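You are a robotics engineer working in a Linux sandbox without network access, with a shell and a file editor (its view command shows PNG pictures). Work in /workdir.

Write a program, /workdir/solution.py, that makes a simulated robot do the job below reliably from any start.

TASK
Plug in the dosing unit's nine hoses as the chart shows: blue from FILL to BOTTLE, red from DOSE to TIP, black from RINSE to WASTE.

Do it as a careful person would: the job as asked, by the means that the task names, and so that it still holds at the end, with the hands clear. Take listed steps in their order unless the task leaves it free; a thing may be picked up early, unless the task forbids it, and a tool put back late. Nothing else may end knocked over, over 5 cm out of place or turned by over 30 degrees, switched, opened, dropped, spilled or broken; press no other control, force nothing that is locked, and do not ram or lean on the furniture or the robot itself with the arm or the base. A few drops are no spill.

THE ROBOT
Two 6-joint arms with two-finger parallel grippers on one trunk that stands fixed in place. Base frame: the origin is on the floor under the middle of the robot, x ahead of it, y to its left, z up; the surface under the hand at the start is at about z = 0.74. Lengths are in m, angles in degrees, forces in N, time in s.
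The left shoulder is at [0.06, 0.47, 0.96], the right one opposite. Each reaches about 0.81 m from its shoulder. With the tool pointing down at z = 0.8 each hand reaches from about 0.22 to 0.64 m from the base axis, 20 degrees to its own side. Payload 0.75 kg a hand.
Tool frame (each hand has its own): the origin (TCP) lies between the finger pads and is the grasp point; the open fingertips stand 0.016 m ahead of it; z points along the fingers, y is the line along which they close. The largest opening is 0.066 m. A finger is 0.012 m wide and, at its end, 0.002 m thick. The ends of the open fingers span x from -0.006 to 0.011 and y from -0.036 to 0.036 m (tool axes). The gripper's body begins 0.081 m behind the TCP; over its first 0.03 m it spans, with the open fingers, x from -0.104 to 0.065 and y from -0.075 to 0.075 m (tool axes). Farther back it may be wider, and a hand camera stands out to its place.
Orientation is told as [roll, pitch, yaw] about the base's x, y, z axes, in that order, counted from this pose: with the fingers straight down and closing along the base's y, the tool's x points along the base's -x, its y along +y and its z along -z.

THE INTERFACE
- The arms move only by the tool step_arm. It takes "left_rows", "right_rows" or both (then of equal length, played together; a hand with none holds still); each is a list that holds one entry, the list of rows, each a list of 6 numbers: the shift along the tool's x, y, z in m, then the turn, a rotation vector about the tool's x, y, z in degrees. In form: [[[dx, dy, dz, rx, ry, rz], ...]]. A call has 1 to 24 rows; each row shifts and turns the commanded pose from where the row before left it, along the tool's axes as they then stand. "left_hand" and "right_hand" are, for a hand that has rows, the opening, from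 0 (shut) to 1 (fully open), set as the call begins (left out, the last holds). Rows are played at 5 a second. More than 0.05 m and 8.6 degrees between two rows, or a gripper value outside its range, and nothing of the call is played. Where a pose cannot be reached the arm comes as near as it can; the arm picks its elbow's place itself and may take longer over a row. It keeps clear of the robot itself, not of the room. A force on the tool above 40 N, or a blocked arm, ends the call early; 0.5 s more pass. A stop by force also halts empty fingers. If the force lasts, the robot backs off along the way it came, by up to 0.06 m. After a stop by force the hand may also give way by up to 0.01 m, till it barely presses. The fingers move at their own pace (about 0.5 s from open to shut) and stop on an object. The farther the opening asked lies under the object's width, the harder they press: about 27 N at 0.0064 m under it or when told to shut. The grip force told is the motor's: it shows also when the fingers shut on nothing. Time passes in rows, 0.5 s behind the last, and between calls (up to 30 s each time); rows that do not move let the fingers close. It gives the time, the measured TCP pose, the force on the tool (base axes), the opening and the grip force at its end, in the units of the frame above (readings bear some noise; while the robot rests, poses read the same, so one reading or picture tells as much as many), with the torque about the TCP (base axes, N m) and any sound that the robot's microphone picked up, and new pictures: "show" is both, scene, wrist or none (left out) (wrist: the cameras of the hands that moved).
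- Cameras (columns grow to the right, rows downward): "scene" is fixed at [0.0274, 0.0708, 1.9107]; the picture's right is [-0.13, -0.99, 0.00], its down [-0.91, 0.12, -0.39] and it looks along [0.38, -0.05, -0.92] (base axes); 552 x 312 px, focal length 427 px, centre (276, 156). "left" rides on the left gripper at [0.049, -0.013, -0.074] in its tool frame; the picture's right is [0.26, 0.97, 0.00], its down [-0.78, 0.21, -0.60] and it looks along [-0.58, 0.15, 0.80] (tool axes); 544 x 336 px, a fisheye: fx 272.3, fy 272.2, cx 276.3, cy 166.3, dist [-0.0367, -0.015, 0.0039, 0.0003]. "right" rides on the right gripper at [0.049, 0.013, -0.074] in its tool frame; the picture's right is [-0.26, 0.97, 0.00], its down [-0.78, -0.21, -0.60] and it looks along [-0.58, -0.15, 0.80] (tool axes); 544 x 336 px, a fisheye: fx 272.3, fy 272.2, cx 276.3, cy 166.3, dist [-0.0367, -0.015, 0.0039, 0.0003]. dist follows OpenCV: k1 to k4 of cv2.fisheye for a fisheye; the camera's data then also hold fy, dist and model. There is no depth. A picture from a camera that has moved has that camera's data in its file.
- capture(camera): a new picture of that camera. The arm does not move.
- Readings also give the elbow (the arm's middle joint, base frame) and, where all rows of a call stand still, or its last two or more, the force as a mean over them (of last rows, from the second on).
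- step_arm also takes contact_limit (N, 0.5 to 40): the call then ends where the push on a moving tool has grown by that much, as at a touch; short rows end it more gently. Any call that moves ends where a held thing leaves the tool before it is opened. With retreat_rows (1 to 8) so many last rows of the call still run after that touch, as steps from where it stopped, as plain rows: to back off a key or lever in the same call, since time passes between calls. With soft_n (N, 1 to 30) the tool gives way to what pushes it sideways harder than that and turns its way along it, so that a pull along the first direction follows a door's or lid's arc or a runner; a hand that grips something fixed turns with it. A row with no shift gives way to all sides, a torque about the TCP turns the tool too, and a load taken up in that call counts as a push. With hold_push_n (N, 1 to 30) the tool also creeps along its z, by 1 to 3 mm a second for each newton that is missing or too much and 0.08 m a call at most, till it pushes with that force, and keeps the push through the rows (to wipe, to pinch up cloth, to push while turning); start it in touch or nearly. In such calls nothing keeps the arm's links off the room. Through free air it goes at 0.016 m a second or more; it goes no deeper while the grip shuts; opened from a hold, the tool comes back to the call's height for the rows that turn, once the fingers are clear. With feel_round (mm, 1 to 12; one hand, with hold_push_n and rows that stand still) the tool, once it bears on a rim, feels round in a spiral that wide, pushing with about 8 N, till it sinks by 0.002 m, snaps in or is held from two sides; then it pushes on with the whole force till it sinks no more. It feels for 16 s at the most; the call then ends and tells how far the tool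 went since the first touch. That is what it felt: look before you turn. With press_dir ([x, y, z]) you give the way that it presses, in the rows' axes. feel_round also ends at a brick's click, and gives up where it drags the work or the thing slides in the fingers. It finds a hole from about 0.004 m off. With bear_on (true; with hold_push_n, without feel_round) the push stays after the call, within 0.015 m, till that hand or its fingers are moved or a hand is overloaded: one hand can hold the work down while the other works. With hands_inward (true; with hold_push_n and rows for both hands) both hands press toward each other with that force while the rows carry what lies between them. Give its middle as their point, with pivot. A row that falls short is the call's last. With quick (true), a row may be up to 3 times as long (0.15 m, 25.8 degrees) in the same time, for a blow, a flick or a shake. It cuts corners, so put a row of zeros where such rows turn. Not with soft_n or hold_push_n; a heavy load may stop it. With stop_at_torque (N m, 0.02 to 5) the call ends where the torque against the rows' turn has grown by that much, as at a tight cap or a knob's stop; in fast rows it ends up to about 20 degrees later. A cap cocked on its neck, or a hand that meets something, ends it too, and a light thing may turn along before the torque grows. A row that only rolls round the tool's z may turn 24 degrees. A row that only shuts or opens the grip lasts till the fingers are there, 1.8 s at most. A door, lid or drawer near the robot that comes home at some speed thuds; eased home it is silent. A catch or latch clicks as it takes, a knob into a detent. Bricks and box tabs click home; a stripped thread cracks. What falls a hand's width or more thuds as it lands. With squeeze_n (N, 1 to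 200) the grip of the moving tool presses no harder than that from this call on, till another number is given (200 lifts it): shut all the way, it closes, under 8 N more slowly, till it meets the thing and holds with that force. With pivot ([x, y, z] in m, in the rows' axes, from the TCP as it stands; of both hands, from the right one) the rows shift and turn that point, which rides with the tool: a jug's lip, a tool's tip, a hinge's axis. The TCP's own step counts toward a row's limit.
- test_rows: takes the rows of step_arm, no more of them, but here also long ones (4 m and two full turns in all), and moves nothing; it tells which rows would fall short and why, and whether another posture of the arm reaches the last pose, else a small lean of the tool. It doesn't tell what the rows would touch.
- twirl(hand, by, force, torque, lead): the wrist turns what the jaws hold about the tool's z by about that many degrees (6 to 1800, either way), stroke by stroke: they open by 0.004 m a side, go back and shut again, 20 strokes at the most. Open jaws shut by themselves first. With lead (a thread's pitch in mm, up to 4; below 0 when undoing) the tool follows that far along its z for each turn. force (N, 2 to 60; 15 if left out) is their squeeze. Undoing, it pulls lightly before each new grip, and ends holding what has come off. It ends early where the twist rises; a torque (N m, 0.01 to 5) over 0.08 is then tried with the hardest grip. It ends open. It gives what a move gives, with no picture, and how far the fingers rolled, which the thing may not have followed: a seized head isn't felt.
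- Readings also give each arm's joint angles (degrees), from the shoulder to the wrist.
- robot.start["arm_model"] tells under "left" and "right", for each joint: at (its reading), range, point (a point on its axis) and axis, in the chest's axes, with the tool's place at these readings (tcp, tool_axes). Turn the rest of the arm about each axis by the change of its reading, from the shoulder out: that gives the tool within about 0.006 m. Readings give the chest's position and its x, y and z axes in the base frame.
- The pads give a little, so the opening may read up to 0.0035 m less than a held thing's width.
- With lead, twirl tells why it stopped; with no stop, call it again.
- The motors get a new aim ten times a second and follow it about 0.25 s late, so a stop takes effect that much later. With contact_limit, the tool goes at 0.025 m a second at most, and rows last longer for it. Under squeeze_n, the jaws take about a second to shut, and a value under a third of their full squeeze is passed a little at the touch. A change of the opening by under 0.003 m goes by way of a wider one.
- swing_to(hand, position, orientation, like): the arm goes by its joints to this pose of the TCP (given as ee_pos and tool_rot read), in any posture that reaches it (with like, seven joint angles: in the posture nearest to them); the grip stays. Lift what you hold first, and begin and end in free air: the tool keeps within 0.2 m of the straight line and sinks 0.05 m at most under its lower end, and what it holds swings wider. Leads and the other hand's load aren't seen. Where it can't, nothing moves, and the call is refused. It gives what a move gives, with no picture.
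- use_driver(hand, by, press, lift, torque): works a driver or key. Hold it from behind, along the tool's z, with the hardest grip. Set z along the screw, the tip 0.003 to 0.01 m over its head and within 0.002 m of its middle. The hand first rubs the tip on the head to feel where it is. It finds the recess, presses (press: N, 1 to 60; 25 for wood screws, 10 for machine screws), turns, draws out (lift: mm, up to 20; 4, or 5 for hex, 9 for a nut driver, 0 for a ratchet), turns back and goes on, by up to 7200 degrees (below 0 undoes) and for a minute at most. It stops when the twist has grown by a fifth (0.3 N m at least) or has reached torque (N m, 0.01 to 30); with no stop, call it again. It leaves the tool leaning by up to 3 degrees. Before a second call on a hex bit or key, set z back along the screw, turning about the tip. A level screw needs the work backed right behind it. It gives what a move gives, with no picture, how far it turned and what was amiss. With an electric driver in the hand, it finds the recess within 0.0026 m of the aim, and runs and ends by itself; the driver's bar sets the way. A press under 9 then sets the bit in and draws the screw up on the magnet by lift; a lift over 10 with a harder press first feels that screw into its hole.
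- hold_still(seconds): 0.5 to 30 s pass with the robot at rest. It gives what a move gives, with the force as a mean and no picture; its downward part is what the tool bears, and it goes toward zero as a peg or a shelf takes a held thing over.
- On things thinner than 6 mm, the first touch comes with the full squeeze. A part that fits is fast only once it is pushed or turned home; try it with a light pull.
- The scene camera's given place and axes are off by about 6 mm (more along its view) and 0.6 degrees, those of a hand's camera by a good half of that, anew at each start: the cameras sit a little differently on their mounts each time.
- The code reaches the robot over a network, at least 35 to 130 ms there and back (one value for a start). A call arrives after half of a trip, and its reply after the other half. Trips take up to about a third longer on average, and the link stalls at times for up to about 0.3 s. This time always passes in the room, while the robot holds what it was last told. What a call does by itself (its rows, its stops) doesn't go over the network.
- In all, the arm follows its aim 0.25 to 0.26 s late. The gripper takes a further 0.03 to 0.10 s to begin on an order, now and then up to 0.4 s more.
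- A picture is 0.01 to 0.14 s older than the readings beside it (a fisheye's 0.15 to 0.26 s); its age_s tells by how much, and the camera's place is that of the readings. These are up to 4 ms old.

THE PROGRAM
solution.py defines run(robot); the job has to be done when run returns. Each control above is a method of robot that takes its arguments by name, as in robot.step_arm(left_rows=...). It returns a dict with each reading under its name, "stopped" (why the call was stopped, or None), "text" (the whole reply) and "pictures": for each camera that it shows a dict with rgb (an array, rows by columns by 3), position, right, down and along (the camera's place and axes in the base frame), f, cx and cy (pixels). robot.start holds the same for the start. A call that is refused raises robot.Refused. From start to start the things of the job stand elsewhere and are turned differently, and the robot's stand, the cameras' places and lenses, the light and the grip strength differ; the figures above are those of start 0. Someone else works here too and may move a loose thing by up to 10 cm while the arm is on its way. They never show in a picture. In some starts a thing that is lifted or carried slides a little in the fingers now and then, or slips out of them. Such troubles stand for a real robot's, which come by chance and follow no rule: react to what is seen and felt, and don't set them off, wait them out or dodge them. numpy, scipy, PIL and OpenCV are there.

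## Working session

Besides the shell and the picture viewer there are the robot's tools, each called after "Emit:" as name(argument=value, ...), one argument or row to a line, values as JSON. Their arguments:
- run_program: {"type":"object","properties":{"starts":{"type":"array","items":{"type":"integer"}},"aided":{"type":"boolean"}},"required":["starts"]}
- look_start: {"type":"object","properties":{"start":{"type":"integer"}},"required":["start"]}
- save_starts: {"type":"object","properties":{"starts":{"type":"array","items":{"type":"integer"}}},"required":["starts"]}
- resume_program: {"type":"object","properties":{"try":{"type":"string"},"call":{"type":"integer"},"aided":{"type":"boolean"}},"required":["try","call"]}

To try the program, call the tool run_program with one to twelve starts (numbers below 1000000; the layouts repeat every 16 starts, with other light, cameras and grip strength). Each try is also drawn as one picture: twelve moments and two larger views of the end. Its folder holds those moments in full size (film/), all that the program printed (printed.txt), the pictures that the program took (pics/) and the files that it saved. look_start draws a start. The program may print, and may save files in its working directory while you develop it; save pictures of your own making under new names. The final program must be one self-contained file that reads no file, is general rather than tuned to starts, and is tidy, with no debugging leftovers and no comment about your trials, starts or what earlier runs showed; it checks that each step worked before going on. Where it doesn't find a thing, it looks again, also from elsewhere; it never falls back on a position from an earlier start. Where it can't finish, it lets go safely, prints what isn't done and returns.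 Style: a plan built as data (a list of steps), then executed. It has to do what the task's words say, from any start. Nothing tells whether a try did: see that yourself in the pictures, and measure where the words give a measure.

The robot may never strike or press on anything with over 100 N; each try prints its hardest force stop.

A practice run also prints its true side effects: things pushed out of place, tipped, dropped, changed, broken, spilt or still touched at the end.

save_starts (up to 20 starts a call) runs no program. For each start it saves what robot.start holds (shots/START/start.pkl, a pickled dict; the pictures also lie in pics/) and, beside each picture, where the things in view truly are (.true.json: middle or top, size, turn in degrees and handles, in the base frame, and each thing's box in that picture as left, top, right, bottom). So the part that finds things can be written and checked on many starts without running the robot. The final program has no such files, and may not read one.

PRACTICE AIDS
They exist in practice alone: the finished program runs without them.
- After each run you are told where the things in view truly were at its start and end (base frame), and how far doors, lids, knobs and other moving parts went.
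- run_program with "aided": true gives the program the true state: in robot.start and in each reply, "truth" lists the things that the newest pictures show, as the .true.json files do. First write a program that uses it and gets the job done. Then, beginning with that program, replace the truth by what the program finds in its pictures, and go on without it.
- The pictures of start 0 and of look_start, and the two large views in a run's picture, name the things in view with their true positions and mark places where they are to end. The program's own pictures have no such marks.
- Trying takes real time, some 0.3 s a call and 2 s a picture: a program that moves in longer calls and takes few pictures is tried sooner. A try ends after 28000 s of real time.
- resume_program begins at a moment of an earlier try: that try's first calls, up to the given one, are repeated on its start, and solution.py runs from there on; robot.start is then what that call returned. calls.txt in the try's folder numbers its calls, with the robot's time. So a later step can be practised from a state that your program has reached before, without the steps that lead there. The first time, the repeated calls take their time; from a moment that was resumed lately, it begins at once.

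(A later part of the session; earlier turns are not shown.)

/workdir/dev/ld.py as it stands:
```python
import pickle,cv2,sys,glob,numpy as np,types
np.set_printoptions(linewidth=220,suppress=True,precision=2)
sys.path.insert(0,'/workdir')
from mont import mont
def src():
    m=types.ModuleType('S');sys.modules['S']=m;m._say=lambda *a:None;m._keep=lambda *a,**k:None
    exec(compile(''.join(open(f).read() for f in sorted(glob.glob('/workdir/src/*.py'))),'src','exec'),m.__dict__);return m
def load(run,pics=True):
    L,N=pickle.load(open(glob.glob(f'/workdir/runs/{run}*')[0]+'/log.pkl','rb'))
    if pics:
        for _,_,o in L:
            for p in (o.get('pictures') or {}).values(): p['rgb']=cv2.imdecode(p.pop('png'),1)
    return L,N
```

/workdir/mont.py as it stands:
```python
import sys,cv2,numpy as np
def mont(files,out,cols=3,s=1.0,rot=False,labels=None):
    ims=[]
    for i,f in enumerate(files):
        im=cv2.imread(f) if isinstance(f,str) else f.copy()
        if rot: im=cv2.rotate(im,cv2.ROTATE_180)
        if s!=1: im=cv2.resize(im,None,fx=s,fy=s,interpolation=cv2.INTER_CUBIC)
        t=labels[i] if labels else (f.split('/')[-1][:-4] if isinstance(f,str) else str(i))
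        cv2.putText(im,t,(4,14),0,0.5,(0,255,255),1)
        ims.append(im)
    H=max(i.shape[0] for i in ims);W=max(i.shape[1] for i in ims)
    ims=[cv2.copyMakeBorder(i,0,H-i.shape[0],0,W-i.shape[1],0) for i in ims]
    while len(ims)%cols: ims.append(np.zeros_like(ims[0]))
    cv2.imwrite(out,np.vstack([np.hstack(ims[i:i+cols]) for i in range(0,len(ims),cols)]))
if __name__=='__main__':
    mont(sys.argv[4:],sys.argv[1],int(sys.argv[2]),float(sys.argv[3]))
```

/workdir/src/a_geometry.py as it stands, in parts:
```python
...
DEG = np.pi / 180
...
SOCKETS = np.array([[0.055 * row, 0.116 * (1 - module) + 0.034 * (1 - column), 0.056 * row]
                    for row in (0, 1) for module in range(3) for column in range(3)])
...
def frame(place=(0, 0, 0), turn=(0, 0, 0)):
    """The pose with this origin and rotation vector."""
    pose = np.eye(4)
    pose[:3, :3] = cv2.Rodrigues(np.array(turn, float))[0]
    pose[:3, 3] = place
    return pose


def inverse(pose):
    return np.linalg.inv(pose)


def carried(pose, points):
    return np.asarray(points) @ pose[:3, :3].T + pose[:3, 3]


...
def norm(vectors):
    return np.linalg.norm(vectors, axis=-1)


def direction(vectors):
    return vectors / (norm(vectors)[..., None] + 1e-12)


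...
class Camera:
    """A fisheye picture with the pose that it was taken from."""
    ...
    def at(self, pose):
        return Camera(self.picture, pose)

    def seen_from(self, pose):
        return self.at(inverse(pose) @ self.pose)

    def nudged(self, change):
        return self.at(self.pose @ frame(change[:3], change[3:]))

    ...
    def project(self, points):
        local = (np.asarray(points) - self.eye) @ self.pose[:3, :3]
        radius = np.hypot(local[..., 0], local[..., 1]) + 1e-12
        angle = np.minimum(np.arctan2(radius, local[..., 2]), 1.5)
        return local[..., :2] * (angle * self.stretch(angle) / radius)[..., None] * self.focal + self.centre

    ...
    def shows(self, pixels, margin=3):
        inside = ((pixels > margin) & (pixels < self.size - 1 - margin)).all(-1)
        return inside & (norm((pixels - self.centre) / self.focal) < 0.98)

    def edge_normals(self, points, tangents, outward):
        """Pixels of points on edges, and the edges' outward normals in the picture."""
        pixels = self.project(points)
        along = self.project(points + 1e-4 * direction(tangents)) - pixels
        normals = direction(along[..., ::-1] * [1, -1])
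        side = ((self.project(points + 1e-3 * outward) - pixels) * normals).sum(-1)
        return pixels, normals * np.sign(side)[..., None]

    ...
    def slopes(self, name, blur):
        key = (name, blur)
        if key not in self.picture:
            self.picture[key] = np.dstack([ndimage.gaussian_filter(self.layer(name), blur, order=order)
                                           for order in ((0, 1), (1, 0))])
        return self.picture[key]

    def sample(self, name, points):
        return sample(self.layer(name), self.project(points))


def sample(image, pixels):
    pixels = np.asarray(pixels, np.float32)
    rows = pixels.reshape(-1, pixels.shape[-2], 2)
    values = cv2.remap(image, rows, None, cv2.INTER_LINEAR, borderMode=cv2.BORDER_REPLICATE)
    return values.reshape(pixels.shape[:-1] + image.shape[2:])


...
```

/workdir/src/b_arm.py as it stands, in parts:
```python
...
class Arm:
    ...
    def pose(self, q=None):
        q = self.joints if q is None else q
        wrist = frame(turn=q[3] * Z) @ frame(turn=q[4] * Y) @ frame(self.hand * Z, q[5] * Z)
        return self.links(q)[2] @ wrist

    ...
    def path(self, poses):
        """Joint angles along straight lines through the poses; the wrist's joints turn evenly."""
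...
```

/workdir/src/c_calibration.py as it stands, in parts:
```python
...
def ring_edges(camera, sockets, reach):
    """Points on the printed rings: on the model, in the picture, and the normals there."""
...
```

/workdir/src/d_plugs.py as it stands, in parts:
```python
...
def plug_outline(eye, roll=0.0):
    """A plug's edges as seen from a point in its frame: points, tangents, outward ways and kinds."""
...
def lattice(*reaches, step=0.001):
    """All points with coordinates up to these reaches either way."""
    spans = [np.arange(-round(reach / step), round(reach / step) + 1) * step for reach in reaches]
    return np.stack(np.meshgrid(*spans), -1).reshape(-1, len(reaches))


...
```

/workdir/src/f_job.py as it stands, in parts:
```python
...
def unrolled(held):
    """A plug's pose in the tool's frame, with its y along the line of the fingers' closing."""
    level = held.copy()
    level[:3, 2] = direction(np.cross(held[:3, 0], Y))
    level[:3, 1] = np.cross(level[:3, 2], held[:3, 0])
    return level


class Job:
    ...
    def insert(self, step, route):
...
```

```bash
cd /workdir && cat > t30.py <<'EOF'
import sys;sys.path.insert(0,'dev')
from ld import *
S=src();DEG=S.DEG
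data=pickle.load(open('v/held.pkl','rb'))
def crop(cam,zoom=3,half=62):
    c=np.int32(cam.project(np.array([0,0,0.010])))
    im=np.uint8(255*(cam.picture['rgb'][...,::-1]/255.)**.6);im=im[c[1]-half:c[1]+half,c[0]-half:c[0]+half]
    return cv2.resize(im,None,fx=zoom,fy=zoom,interpolation=cv2.INTER_CUBIC),c-half
def draw(cam,im,o,pose,roll,zoom=3,col=None):
    pts,_,_,kinds=S.plug_outline(cam.seen_from(pose).eye,roll);px=cam.project(S.carried(pose,pts))
    for q,kk in zip(px,kinds): cv2.circle(im,tuple(np.int32((q-o+.5)*zoom)),1,col or [(0,255,0),(0,255,255),(255,0,255)][kk],-1)
if __name__=='__main__':
    want=[tuple(a.split(':')) for a in sys.argv[1:]];ims=[];lab=[]
    for run,call,first,p,k,gap in data:
        if (run[9:],str(call)) in want:
            cam=S.Camera(p,k['pose']);im,o=crop(cam)
            if first: draw(cam,im,o,k['prior'],k['roll'])
            ims.append(im);lab.append(f'{run[9:]} {call} {gap*1000:.1f}')
    mont(ims,'v/a.png',4,1,labels=lab)
EOF
python3 t30.py 1:514 1:515 1:609 1:611 3:427 3:619 3:621 3:489
```

```text
(no output)
```

View /workdir/v/a.png

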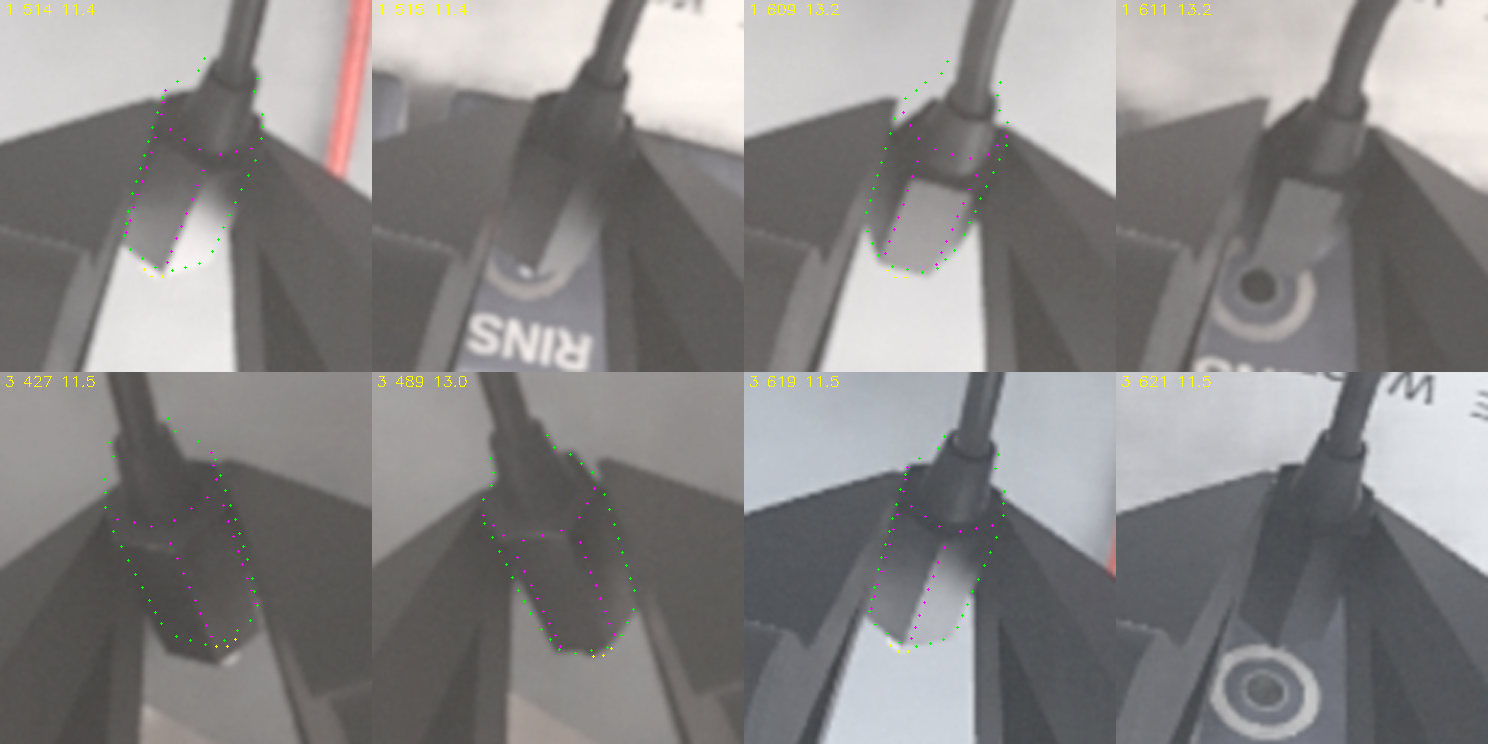

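```bash
cd /workdir && cp -r src dev/src_v3 && cat > t31.py <<'EOF'
import sys,time;sys.path.insert(0,'dev')
from ld import *
from t30 import *
from scipy import ndimage
X,Y,Z=np.eye(3)
P=dict(long=0.35,uns=1.0,ch=0.6,s=0.05,lam=0.004,metal=1.0,rim=1.0,blur=1.2,sig=3.0)
for a in sys.argv[1:]:
    if '=' in a: P[a.split('=')[0]]=float(a.split('=')[1])
def outline(eye,roll):
    pts,tan,out,kinds=S.plug_outline(eye,roll)
    across=S.direction(np.cross(X,eye));up=S.direction(np.cross(eye,across));up=S.direction(up*[0,1,1])
    if up@eye<0: up=-up
    ang=np.linspace(-1.2,1.2,5)
    w=np.cos(ang)[:,None]*up+np.sin(ang)[:,None]*across
    rp=-S.SLEEVE*X+0.003*w;rt=np.cross(X,w)*0.003*0.6*P['rim']
    return np.r_[pts,rp],np.r_[tan,rt],np.r_[out,w],np.r_[kinds,[2]*5]
def clutter(cam):
    if 'clutter' not in cam.picture:
        cam.picture['clutter']=ndimage.gaussian_filter(np.tanh(S.norm(cam.slopes('light',P['blur']))/P['s']),P['sig']).astype(np.float32)
    return cam.picture['clutter']
def scan(cam,colour,pose,shifts,pitches,rolls):
    res=[];usual=None
    for pitch in pitches:
      for roll in rolls:
        turned=pose@S.frame(turn=pitch*Y);seen=cam.seen_from(turned)
        pts,tan,out,kinds=outline(seen.eye,roll)
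        mid,nor=seen.edge_normals(pts,tan,out)
        le=S.norm(seen.project(pts+tan)-mid)*np.take((1,P['metal'],1),kinds)*np.where(np.abs(S.direction(tan)[:,0])>0.7,P['long'],1)
        usual=usual or le.sum()
        px=seen.project(pts+(shifts@pose[:3,:3].T@turned[:3,:3])[:,None])
        own,light=(-(S.sample(cam.slopes(n,P['blur']),px)*nor).sum(-1) for n in (colour,'light'))
        if colour=='black': own=np.maximum(own,-P['uns']*own)
        sup=np.tanh(np.choose(kinds,[own,np.abs(light),np.abs(light)])/P['s'])-P['ch']*S.sample(clutter(cam),px)
        res.append((sup@le/usual,pitch,roll))
    return res
shifts=S.lattice(0.008,0,0.005,step=0.0005);pitches=np.radians([0,4,-4,8,-8,12,-12,16,-16,20,-20,25,-25])
def best(cam,c,held,gap):
    rolls=np.radians([0] if gap>0.0127 else [30] if gap<0.0118 else [-17,17])
    res=scan(cam,c,held,shifts,pitches,rolls)
    pen=P['lam']*((shifts[:,0]/0.003)**2+(shifts[:,2]/0.0015)**2)
    sc,i,pitch,roll=max(((s-pen).max()-P['lam']*(p/(10*DEG))**2,(s-pen).argmax(),p,r) for s,p,r in res)
    near=max(s[len(shifts)//2] for s,p,r in res if p==0)
    return sc,near,shifts[i],pitch,roll
if __name__=='__main__':
  t=time.time()
  for run,call,first,p,k,gap in data:
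    c=k['colour']
    if (c=='black')==('col' in sys.argv): continue
    cam=S.Camera(p,k['pose'])
    if first: held=k['prior']@S.frame([0,0.00042*(1 if k['side']=='right' else -1)*(run[:3]=='014'),0]);print('\n%-8s %4d %.1f'%(run[4:],call,gap*1000),end=' ');n=0
    sc,near,sh,pitch,roll=best(cam,c,held,gap);n+=1
    if n<9: print('| %2d %2d %4.1f %4.1f %3d'%(sc*100,near*100,sh[0]*1000,sh[2]*1000,round(pitch/DEG)),end='')
    if first: held=S.unrolled(held@S.frame(sh,pitch*Y))
  print('\n',time.time()-t)
EOF
python3 t31.py
```

```text
start2    152 13.1 | 28 15  5.5 -4.0   0| 30 27  1.0 -1.0   0| 30 22  2.0 -2.0   0
start5    160 12.9 | 36 34  1.0 -0.5   0| 30 29  0.0  0.5   0| 28 25 -1.0  1.0   0
start16   132 13.1 | 30 17  2.0 -0.5   4| 33 32  0.0 -0.5   0| 31 30  0.5 -0.5   0| 27 17  0.5  2.0   0
start16   168 13.1 | 37 32  1.5 -0.5   0| 34 32  0.5 -0.5   0| 32 31  0.5 -0.5   0
start16   243 13.1 | 32 30  1.0 -0.5   0| 29 28  0.5 -0.5   0| 30 29  1.0 -1.0   0
start18   150 12.9 | 36  5  1.5 -3.0   0| 37 31  1.0 -1.0   0| 35 31  1.0 -1.0   0
start1    125 13.2 | 31 12  3.0  0.5  -4| 26 26 -0.5  0.5   0| 26 22 -2.5  2.5   4
start1    184 13.2 | 36 25  1.5  0.0   0| 28 27 -1.0  1.0   0| 27 26 -0.5  0.5   0
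start1    282 13.2 | 35  8  3.0  0.0   0| 35 32 -1.5  1.5   0| 34 31 -1.0  1.0   0
start1    482 13.2 | 39 36 -0.5  0.0   4| 35 17  2.0 -1.0 -12| 30 16  1.5 -1.0  -8
start1    514 11.4 | 35 27  1.0  0.0   4| 27 21  1.5  1.5  -8| 27 23 -1.5  1.0  -4| 26 25 -0.5  0.0  -4| 28 24 -1.5  1.0  -4| 27 26  0.0 -0.5  -4| 26 25 -0.5  1.5   0| 27 25  0.5  0.0   0
start1    609 13.2 | 29 20 -0.5  2.5   8| 24 24 -1.0  0.5   0| 27 26 -0.5  0.5   0| 29 23  3.5  0.0  -8| 25 24 -1.0  1.5   0| 28 21  3.5  0.0  -4| 26 19  3.0  0.0  -4| 25 22  4.0 -0.5  -8
start1    671 13.2 | 24 18 -2.0  3.5  16| 27 24 -0.5  0.5   0| 26 23  5.5  1.5 -12| 31 24  7.0  0.5 -12| 28 20  7.0  1.0 -12| 29 22  0.0  0.5  -4| 29 24 -0.5  2.0  -8| 29 13 -0.5  0.5  -8
start3    124 13.0 | 39 16  2.5  0.0   0| 36 34 -0.5  0.0   0| 34 28  0.0 -0.5   0
start3    188 13.0 | 33 31 -1.0  1.0   4| 29 24  1.0 -1.5   0| 27 23 -0.5  0.0   0
start3    301 13.0 | 35 14  2.5 -0.5   0| 32 32  2.0 -1.0  -4| 29 29  0.5 -0.5   0
start3    427 11.5 | 25  8  2.0  2.0   0
start3    489 13.0 | 33 31 -1.0  1.0   0| 22 20 -1.0 -0.5   4| 19 15  1.0  0.5  -4
start3    581 13.0 | 28  5  4.5  0.5   0| 31 29  0.5  0.0   0| 31 29  1.5 -1.0   0
start3    619 11.5 | 36 29  0.5  0.0   4| 35 33 -0.5 -1.0  -4| 35 32  1.5 -1.5  -8| 38 32  1.5 -1.0  -4| 35 29  0.0 -0.5  -8| 35 30  1.0 -0.5  -4| 34 27  1.0 -0.5  -4
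 9.290849924087524
```

```bash
cd /workdir && cat > t32.py <<'EOF'
import sys;sys.path.insert(0,'dev')
from ld import *
L,N=load('015_start1',False)
for c in list(range(371,382))+[388,389]:
    n,k,o=L[c];print(c,n,len(k.get('right_rows',[[]])[0]),o['right_ee_pos'],o['right_tool_rot'],o['right_joint angles'],o['right_elbow'],o['right_ft_force'],(o['stopped'] or '')[:90])
print(L[374][2]['text'][:900])
for run in ('014_start2','014_start5','014_start16','014_start18','015_start1','015_start3'):
    L,N=load(run,False)
    for s in ('left','right'):
        E=np.array([o[s+'_elbow'] for n,k,o in L if s+'_elbow' in o]);J=np.array([o[s+'_joint angles'] for n,k,o in L if s+'_elbow' in o])
        print(run,s,E.min(0),E.max(0),J.min(0)[:2],J.max(0)[:2])
EOF
python3 t32.py; ls runs/015_start1 runs/015_start1/film | head -40
```

```text
371 step_arm 15 [0.3372, -0.2584, 0.9168] [-0.9, 10.3, 1.4] [34.6, 10.0, 0.0, 106.1, 5.1, 73.2, 31.2] [0.151, -0.4069, 1.245] [8.1, 5.6, -1.1] 
372 step_arm 14 [0.5615, -0.3934, 0.9256] [-1.5, 9.8, 0.9] [8.8, 41.3, 0.0, 53.2, -0.2, 95.4, 7.7] [0.2999, -0.4331, 1.146] [-13.6, -2.1, -2.0] 
373 step_arm 13 [0.3651, -0.4029, 0.9264] [-1.4, 8.7, 1.9] [12.3, 2.8, 0.0, 113.5, 0.2, 72.5, 10.2] [0.1318, -0.454, 1.257] [8.4, 1.8, -0.1] 
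374 step_arm 18 [0.1511, -0.3631, 0.9424] [-7.2, -8.1, -16.8] [62.6, -35.6, 0.0, 145.1, -9.4, 76.5, 82.6] [0.0021, -0.5819, 1.2389] [0.1, -0.8, -2.2] stopped in row 12 (right hand): the arm was blocked (upper arm on something outside); the 
375 step_arm 2 [0.1517, -0.361, 0.9431] [-6.7, -8.1, -17.1] [62.7, -35.6, 0.0, 144.9, -9.3, 76.1, 82.9] [0.0021, -0.5819, 1.2389] [4.4, 4.2, -3.5] 
376 step_arm 2 [0.1522, -0.3587, 0.9437] [-6.0, -8.0, -17.2] [62.7, -35.6, 0.0, 144.7, -9.1, 75.7, 82.9] [0.0021, -0.5819, 1.2389] [4.9, 4.8, -4.0] 
377 step_arm 3 [0.1521, -0.3572, 0.9445] [-5.8, -7.8, -17.2] [62.7, -35.6, 0.0, 144.5, -8.9, 75.6, 82.8] [0.0021, -0.5819, 1.2389] [1.5, 1.9, -4.1] 
378 step_arm 2 [0.1526, -0.3528, 0.9618] [-5.9, -7.5, -17.1] [62.8, -35.8, 0.0, 141.1, -8.4, 79.3, 82.1] [0.002, -0.5829, 1.2377] [10.2, 17.1, -8.8] 
379 swing_to 0 [0.1526, -0.3529, 0.9613] [-6.0, -7.2, -17.1] [62.5, -35.6, 0.0, 141.1, -8.2, 79.3, 81.9] [0.0021, -0.582, 1.239] [2.2, 2.2, 2.8] 
380 step_arm 16 [0.1473, -0.3606, 0.9554] [-7.7, -6.9, -20.0] [62.6, -35.7, 0.0, 142.4, -7.8, 80.2, 84.8] [0.002, -0.5819, 1.2381] [3.0, 3.7, -1.9] stopped in row 4 (right hand): the arm was blocked (upper arm on something outside); the c
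381 step_arm 2 [0.1465, -0.361, 0.9557] [-7.9, -6.9, -19.8] [62.7, -35.7, 0.0, 142.4, -7.9, 80.4, 84.8] [0.0018, -0.583, 1.2379] [9.5, 14.9, -4.8] 
388 swing_to 0 [0.1586, -0.3678, 0.9983] [-9.7, -6.7, -21.7] [57.7, -36.2, 0.0, 134.5, -8.2, 90.1, 80.5] [-0.0091, -0.5791, 1.237] [0.3, 0.6, 2.5] 
389 step_arm 17 [0.1517, -0.3732, 0.9943] [-10.8, -6.0, -22.2] [58.0, -36.9, 0.0, 135.8, -7.6, 90.8, 81.3] [-0.0099, -0.5832, 1.2359] [2.1, 4.4, -2.0] stopped in row 4 (right hand): the arm was blocked (upper arm on something outside); the c
time: 691.8
left_ee_pos: [0.338, 0.4431, 1.0995]
left_tool_rot: [-0.6, -2.7, 1.9]
left_ft_force: [0.4, -0.4, -0.8]
left_ft_torque: [-0.01, 0.03, 0.03]
left_finger_gap: 0.0656
left_finger_force: 0.1
left_joint angles: [5.3, -16.5, 0.0, 99.9, 0.3, 94.0, 7.1]
left_elbow: [0.032, 0.4729, 1.265]
right_ee_pos: [0.1511, -0.3631, 0.9424]
right_tool_rot: [-7.2, -8.1, -16.8]
right_ft_force: [0.1, -0.8, -2.2]
right_ft_torque: [-0.22, 0.07, -0.05]
right_finger_gap: 0.0656
right_finger_force: 0.2
right_joint angles: [62.6, -35.6, 0.0, 145.1, -9.4, 76.5, 82.6]
right_elbow: [0.0021, -0.5819, 1.2389]
right joints allow a turn about the tool's z of: [90.0, -250.0]
the right upper arm leant on something, up to 38 N
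chest position: [-0.0, 0.0003, 0.9599]
chest axes: [[1.0, 0.0, 0.0], [0.0, 1.0, -0.0003], [0.0, 0.0003, 1.0]]
hardest press of base, trunk or arm so far: 37 N
stops so far: 1
stopped in row 12 
014_start2 left [0.03 0.23 1.07] [0.27 0.47 1.27] [  5.8 -16.8] [65.  57.6]
014_start2 right [ 0.02 -0.48  1.13] [ 0.32 -0.28  1.27] [ -1.5 -18.5] [62.9 45.6]
014_start5 left [0.04 0.23 1.08] [0.28 0.47 1.27] [  0.2 -15.2] [83.2 55. ]
014_start5 right [ 0.03 -0.5   1.15] [ 0.28 -0.27  1.27] [-10.3 -16.8] [63.1 41.2]
014_start16 left [0.03 0.23 1.08] [0.27 0.47 1.27] [  0.1 -16.2] [65.1 55.2]
014_start16 right [ 0.02 -0.49  1.12] [ 0.27 -0.28  1.27] [ -9.9 -18.8] [63.  46.7]
014_start18 left [0.03 0.23 1.09] [0.27 0.47 1.27] [  5.5 -16.6] [65.1 54. ]
014_start18 right [ 0.02 -0.48  1.13] [ 0.32 -0.28  1.27] [ -2.5 -18.7] [63.1 45.7]
015_start1 left [0.03 0.22 1.06] [0.28 0.47 1.27] [  0.  -16.5] [83.4 59.1]
015_start1 right [-0.02 -0.58  1.14] [ 0.3  -0.27  1.27] [ -2.3 -38.6] [65.1 42.9]
015_start3 left [0.03 0.23 1.08] [0.29 0.47 1.27] [  6.1 -16.5] [83.2 56.2]
015_start3 right [ 0.02 -0.49  1.13] [ 0.31 -0.26  1.27] [ -6.8 -20. ] [64.3 44.6]
runs/015_start1:
calls.txt
dbg.txt
film
film.png
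log.pkl
pics
printed.txt
solution.py

runs/015_start1/film:
00_0s.png
01_41s.png
02_101s.png
03_150s.png
04_235s.png
05_329s.png
06_511s.png
07_699s.png
08_860s.png
09_1006s.png
10_1238s.png
11_1435s.png
```

```bash
cd /workdir && cat > t33.py <<'EOF'
import sys;sys.path.insert(0,'dev')
from ld import *
from scipy.optimize import least_squares
S=src();DEG=S.DEG;X,Y,Z=np.eye(3)
for run in ('015_start1','015_start3'):
    L,N=load(run);fix=np.eye(4);last=None
    for kind,call,k in N:
        if kind=='plug': fix=np.eye(4)
        if kind!='align': continue
        cam=S.Camera(dict(L[call][2]['pictures'][k['side']]),k['pose']);raw=cam.at(fix@cam.pose)
        if k['x'] is not None: fix=fix@cam.pose@S.inverse(cam.nudged(k['x']).pose)
        socks=[j for j in k['near'] if raw.shows(raw.project(S.SOCKETS[j]),8)]
        x=np.zeros(8);sp=np.array([.0007]*3+[.003]*3+[.0004]*2)
        for reach in (0.002,0.001):
            pts,px,nor=S.ring_edges(raw.nudged(x[:6]),socks,reach)
            if len(pts)<10: break
            mid=S.SOCKETS[S.norm(pts[:,None]-S.SOCKETS).argmin(1)];up=mid[:,2]>0
            f=least_squares(lambda x:np.r_[((raw.nudged(x[:6]).project(pts+S.direction(pts-mid)*np.where(up,x[7],x[6])[:,None])-px)*nor).sum(1)/0.4,x/sp],x,loss='soft_l1',x_scale=sp);x=f.x
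        else:
            F=raw.pose@S.inverse(raw.nudged(x[:6]).pose);s=S.SOCKETS[k['socket']]
            if last==k['socket'] and n>=3: continue
            n=n+1 if last==k['socket'] else 1;last=k['socket']
            print(run[4:],call,k['socket'],'n',(~up).sum(),up.sum(),'new',(S.carried(F,s)-s)*1000,'dr',x[6:]*1000,'old',(S.carried(fix,s)-s)*1000)
EOF
python3 t33.py
```

```text
start1 39 3 n 60 45 new [0.02 0.19 0.29] dr [-0.09 -0.14] old [0.13 0.16 0.21]
start1 40 3 n 66 40 new [0.12 0.11 0.27] dr [-0.07 -0.12] old [0.14 0.08 0.23]
start1 67 12 n 96 51 new [-0.03 -0.05  0.41] dr [-0.14 -0.14] old [-0.18 -0.13  0.53]
start1 68 12 n 59 84 new [0.06 0.15 0.18] dr [-0.14 -0.19] old [-0.03  0.09  0.26]
start1 100 5 n 32 32 new [ 0.37 -0.49  0.06] dr [-0.17 -0.1 ] old [ 1.71 -0.57 -0.67]
start1 101 5 n 54 32 new [ 0.29 -0.14  0.04] dr [-0.16 -0.06] old [ 0.87 -0.18 -0.38]
start1 129 4 n 32 0 new [ 0.03 -0.36  0.05] dr [-0.17  0.  ] old [ 2.07 -0.54 -1.25]
start1 130 4 n 36 0 new [ 0.32  0.04 -0.2 ] dr [-0.11  0.  ] old [ 0.43 -0.   -0.32]
start1 158 13 n 56 38 new [-0.   -0.11 -0.  ] dr [-0.08 -0.11] old [-0.01 -0.03 -0.  ]
start1 159 13 n 27 63 new [-0.06  0.09  0.04] dr [-0.17 -0.12] old [ 0.    0.07 -0.04]
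start1 185 14 n 63 42 new [ 0.16 -0.21  0.17] dr [-0.13 -0.18] old [ 0.2  -0.21  0.14]
start1 186 14 n 57 54 new [ 0.05 -0.15  0.04] dr [-0.17 -0.13] old [ 0.09 -0.19 -0.06]
start1 221 8 n 24 30 new [-0.   -0.23  0.08] dr [ 0.01 -0.1 ] old [ 0.38 -0.3  -0.08]
start1 222 8 n 26 32 new [-0.04 -0.31  0.68] dr [-0.13 -0.12] old [ 1.   -0.38  0.09]
start1 256 7 n 28 58 new [ 0.37 -0.38  0.53] dr [-0.13 -0.13] old [ 1.36 -0.41  0.03]
start1 257 7 n 20 54 new [ 0.22 -0.24  0.46] dr [-0.1 -0.1] old [ 1.14 -0.32 -0.07]
start1 286 6 n 28 56 new [ 0.36 -0.36  0.15] dr [-0.15 -0.12] old [ 1.53 -0.42 -0.48]
start1 287 6 n 17 54 new [ 0.4  -0.11  0.45] dr [-0.14 -0.13] old [ 1.68 -0.23 -0.26]
start1 316 15 n 0 28 new [ 0.13 -0.14  0.19] dr [ 0.  -0.2] old [ 2.81 -0.31 -1.19]
start1 317 15 n 0 28 new [ 0.01 -0.23  0.  ] dr [ 0.   -0.15] old [ 2.13 -0.4  -1.26]
start1 344 16 n 0 26 new [ 0.16 -0.09  0.25] dr [ 0.   -0.15] old [ 1.9  -0.17 -0.69]
start1 345 16 n 0 29 new [ 0.28 -0.14  0.42] dr [ 0.   -0.14] old [ 2.11 -0.31 -0.7 ]
start1 417 0 n 23 28 new [0.56 0.29 0.18] dr [-0.1  -0.13] old [ 1.17  0.3  -0.15]
start1 418 0 n 26 32 new [0.22 0.66 0.12] dr [-0.23 -0.11] old [ 1.76  0.77 -0.86]
start1 449 1 n 26 59 new [0.08 0.36 0.16] dr [-0.11 -0.08] old [ 0.73  0.41 -0.24]
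start1 450 1 n 28 56 new [0.09 0.24 0.24] dr [-0.02 -0.12] old [ 0.59  0.31 -0.08]
start1 486 2 n 28 63 new [ 0.2   0.4  -0.01] dr [-0.09 -0.1 ] old [ 0.79  0.44 -0.31]
start1 487 2 n 22 53 new [ 0.3  -0.1   0.19] dr [ 0.15 -0.11] old [ 0.28 -0.12  0.23]
start1 515 11 n 0 10 new [0.1  0.33 0.44] dr [ 0.   -0.13] old [0. 0. 0.]
start1 516 11 n 0 14 new [ 0.27 -0.04  0.77] dr [ 0.   -0.16] old [0.48 0.04 0.87]
start1 529 11 n 0 20 new [0.2  0.42 0.83] dr [ 0.   -0.52] old [ 7.37  1.17 -0.96]
start1 769 10 n 0 20 new [0.06 0.22 0.13] dr [ 0.   -0.08] old [ 0.77  0.25 -0.24]
start1 770 10 n 0 23 new [0.36 0.36 0.59] dr [ 0.   -0.27] old [ 3.79  0.79 -1.5 ]
start1 775 10 n 0 25 new [0.09 0.35 0.21] dr [ 0.   -0.11] old [ 2.18  0.6  -0.83]
start1 833 9 n 0 25 new [0.08 0.44 0.18] dr [ 0.   -0.14] old [ 1.81  0.61 -0.82]
start1 834 9 n 0 29 new [0.11 0.5  0.2 ] dr [ 0.   -0.21] old [ 3.55  0.99 -2.01]
start1 847 9 n 0 30 new [0.11 0.34 0.2 ] dr [ 0.   -0.15] old [ 3.32  0.8  -1.69]
start3 38 3 n 57 43 new [0.3  0.45 0.16] dr [-0.14 -0.09] old [0.42 0.39 0.03]
start3 39 3 n 71 36 new [0.34 0.17 0.25] dr [-0.12 -0.12] old [0.4  0.09 0.18]
start3 67 12 n 96 86 new [-0.23 -0.21  0.34] dr [-0.13 -0.14] old [-0.3  -0.19  0.38]
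start3 68 12 n 60 87 new [ 0.05 -0.24  0.73] dr [-0.13 -0.14] old [-0.06 -0.28  0.81]
start3 97 5 n 58 32 new [-0.01  0.01 -0.03] dr [-0.13 -0.11] old [ 0.28  0.02 -0.22]
start3 98 5 n 66 32 new [ 0.05 -0.26 -0.17] dr [-0.11 -0.09] old [ 0.05 -0.18 -0.18]
start3 128 4 n 58 64 new [ 0.22 -0.02 -0.07] dr [-0.1 -0.1] old [ 0.32 -0.02 -0.14]
start3 129 4 n 75 52 new [ 0.09 -0.07  0.04] dr [-0.15 -0.11] old [ 0.08 -0.04  0.04]
start3 157 13 n 58 54 new [ 0.33 -0.17 -0.19] dr [-0.15 -0.15] old [ 0.29 -0.05 -0.18]
start3 158 13 n 22 98 new [ 0.28 -0.52 -0.04] dr [-0.18 -0.16] old [ 0.27 -0.45 -0.03]
start3 189 14 n 59 55 new [ 0.01 -0.33 -0.21] dr [-0.14 -0.16] old [-0.03 -0.24 -0.18]
start3 190 14 n 52 89 new [ 0.07 -0.44 -0.23] dr [-0.14 -0.18] old [ 0.04 -0.36 -0.23]
start3 223 8 n 27 32 new [ 0.2  -0.   -0.09] dr [-0.03 -0.1 ] old [ 0.63 -0.04 -0.3 ]
start3 224 8 n 34 30 new [-0.09 -0.1   0.12] dr [-0.13 -0.1 ] old [ 0.21 -0.   -0.07]
start3 257 7 n 27 58 new [ 0.04 -0.03  0.03] dr [-0.11 -0.11] old [ 0.83 -0.1  -0.39]
start3 258 7 n 17 52 new [ 0.2  -0.19  0.11] dr [-0.18 -0.1 ] old [ 1.34 -0.3  -0.57]
start3 304 6 n 23 27 new [ 0.11 -0.17  0.03] dr [-0.1  -0.13] old [ 0.74 -0.17 -0.27]
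start3 305 6 n 10 52 new [-0.03 -0.22 -0.06] dr [ 0.05 -0.11] old [ 0.77 -0.31 -0.39]
start3 368 15 n 0 25 new [-0.09 -0.28 -0.18] dr [ 0.   -0.11] old [ 1.33 -0.4  -0.89]
start3 369 15 n 0 26 new [ 0.03 -0.4   0.05] dr [ 0.   -0.26] old [ 3.25 -0.75 -1.73]
start3 397 16 n 0 23 new [-0.05 -0.18 -0.1 ] dr [ 0.   -0.08] old [ 0.76 -0.23 -0.5 ]
start3 398 16 n 0 23 new [ 0.04 -0.41  0.09] dr [ 0.   -0.18] old [ 2.2  -0.65 -1.12]
start3 491 17 n 0 26 new [ 0.07 -0.1   0.12] dr [ 0.   -0.14] old [ 1.84 -0.27 -0.76]
start3 492 17 n 0 25 new [ 0.21 -0.31  0.4 ] dr [ 0.   -0.18] old [ 2.56 -0.59 -0.85]
start3 524 0 n 32 32 new [0.53 0.62 0.62] dr [-0.09 -0.08] old [1.27 0.69 0.21]
start3 525 0 n 25 32 new [0.48 0.48 0.56] dr [-0.12 -0.12] old [ 1.54  0.57 -0.11]
start3 554 1 n 28 54 new [0.37 0.6  0.46] dr [-0.1  -0.09] old [1.01 0.65 0.11]
start3 555 1 n 22 52 new [0.55 0.49 0.41] dr [-0.17 -0.1 ] old [ 1.34  0.51 -0.12]
start3 585 2 n 32 54 new [0.5  0.4  0.33] dr [-0.14 -0.12] old [ 1.57  0.48 -0.25]
start3 586 2 n 23 52 new [0.43 0.58 0.2 ] dr [-0.14 -0.1 ] old [ 1.73  0.66 -0.5 ]
start3 620 11 n 0 24 new [ 0.08 -0.34  0.04] dr [ 0.   -0.19] old [ 2.19 -0.23 -1.22]
start3 621 11 n 0 32 new [ 0.27 -0.33  0.29] dr [ 0.   -0.12] old [ 2.   -0.16 -0.94]
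start3 634 11 n 0 28 new [ 0.27 -0.2   0.36] dr [ 0.   -0.11] old [ 2.05 -0.04 -0.75]
start3 675 10 n 0 28 new [ 0.24 -0.31  0.35] dr [ 0.   -0.12] old [ 1.97 -0.14 -0.59]
start3 676 10 n 0 24 new [ 0.34 -0.16  0.44] dr [ 0.   -0.24] old [ 3.3   0.1  -1.42]
start3 688 10 n 0 29 new [ 0.22 -0.07  0.36] dr [ 0.   -0.13] old [ 2.54  0.14 -0.82]
start3 797 9 n 0 30 new [ 0.25 -0.15  0.41] dr [-0.   -0.13] old [ 2.41  0.06 -0.68]
start3 798 9 n 0 32 new [ 0.43 -0.39  0.47] dr [ 0.   -0.15] old [ 2.46 -0.18 -1.02]
start3 828 9 n 0 32 new [ 0.39 -0.33  0.5 ] dr [ 0.   -0.08] old [ 1.75 -0.18 -0.36]
```

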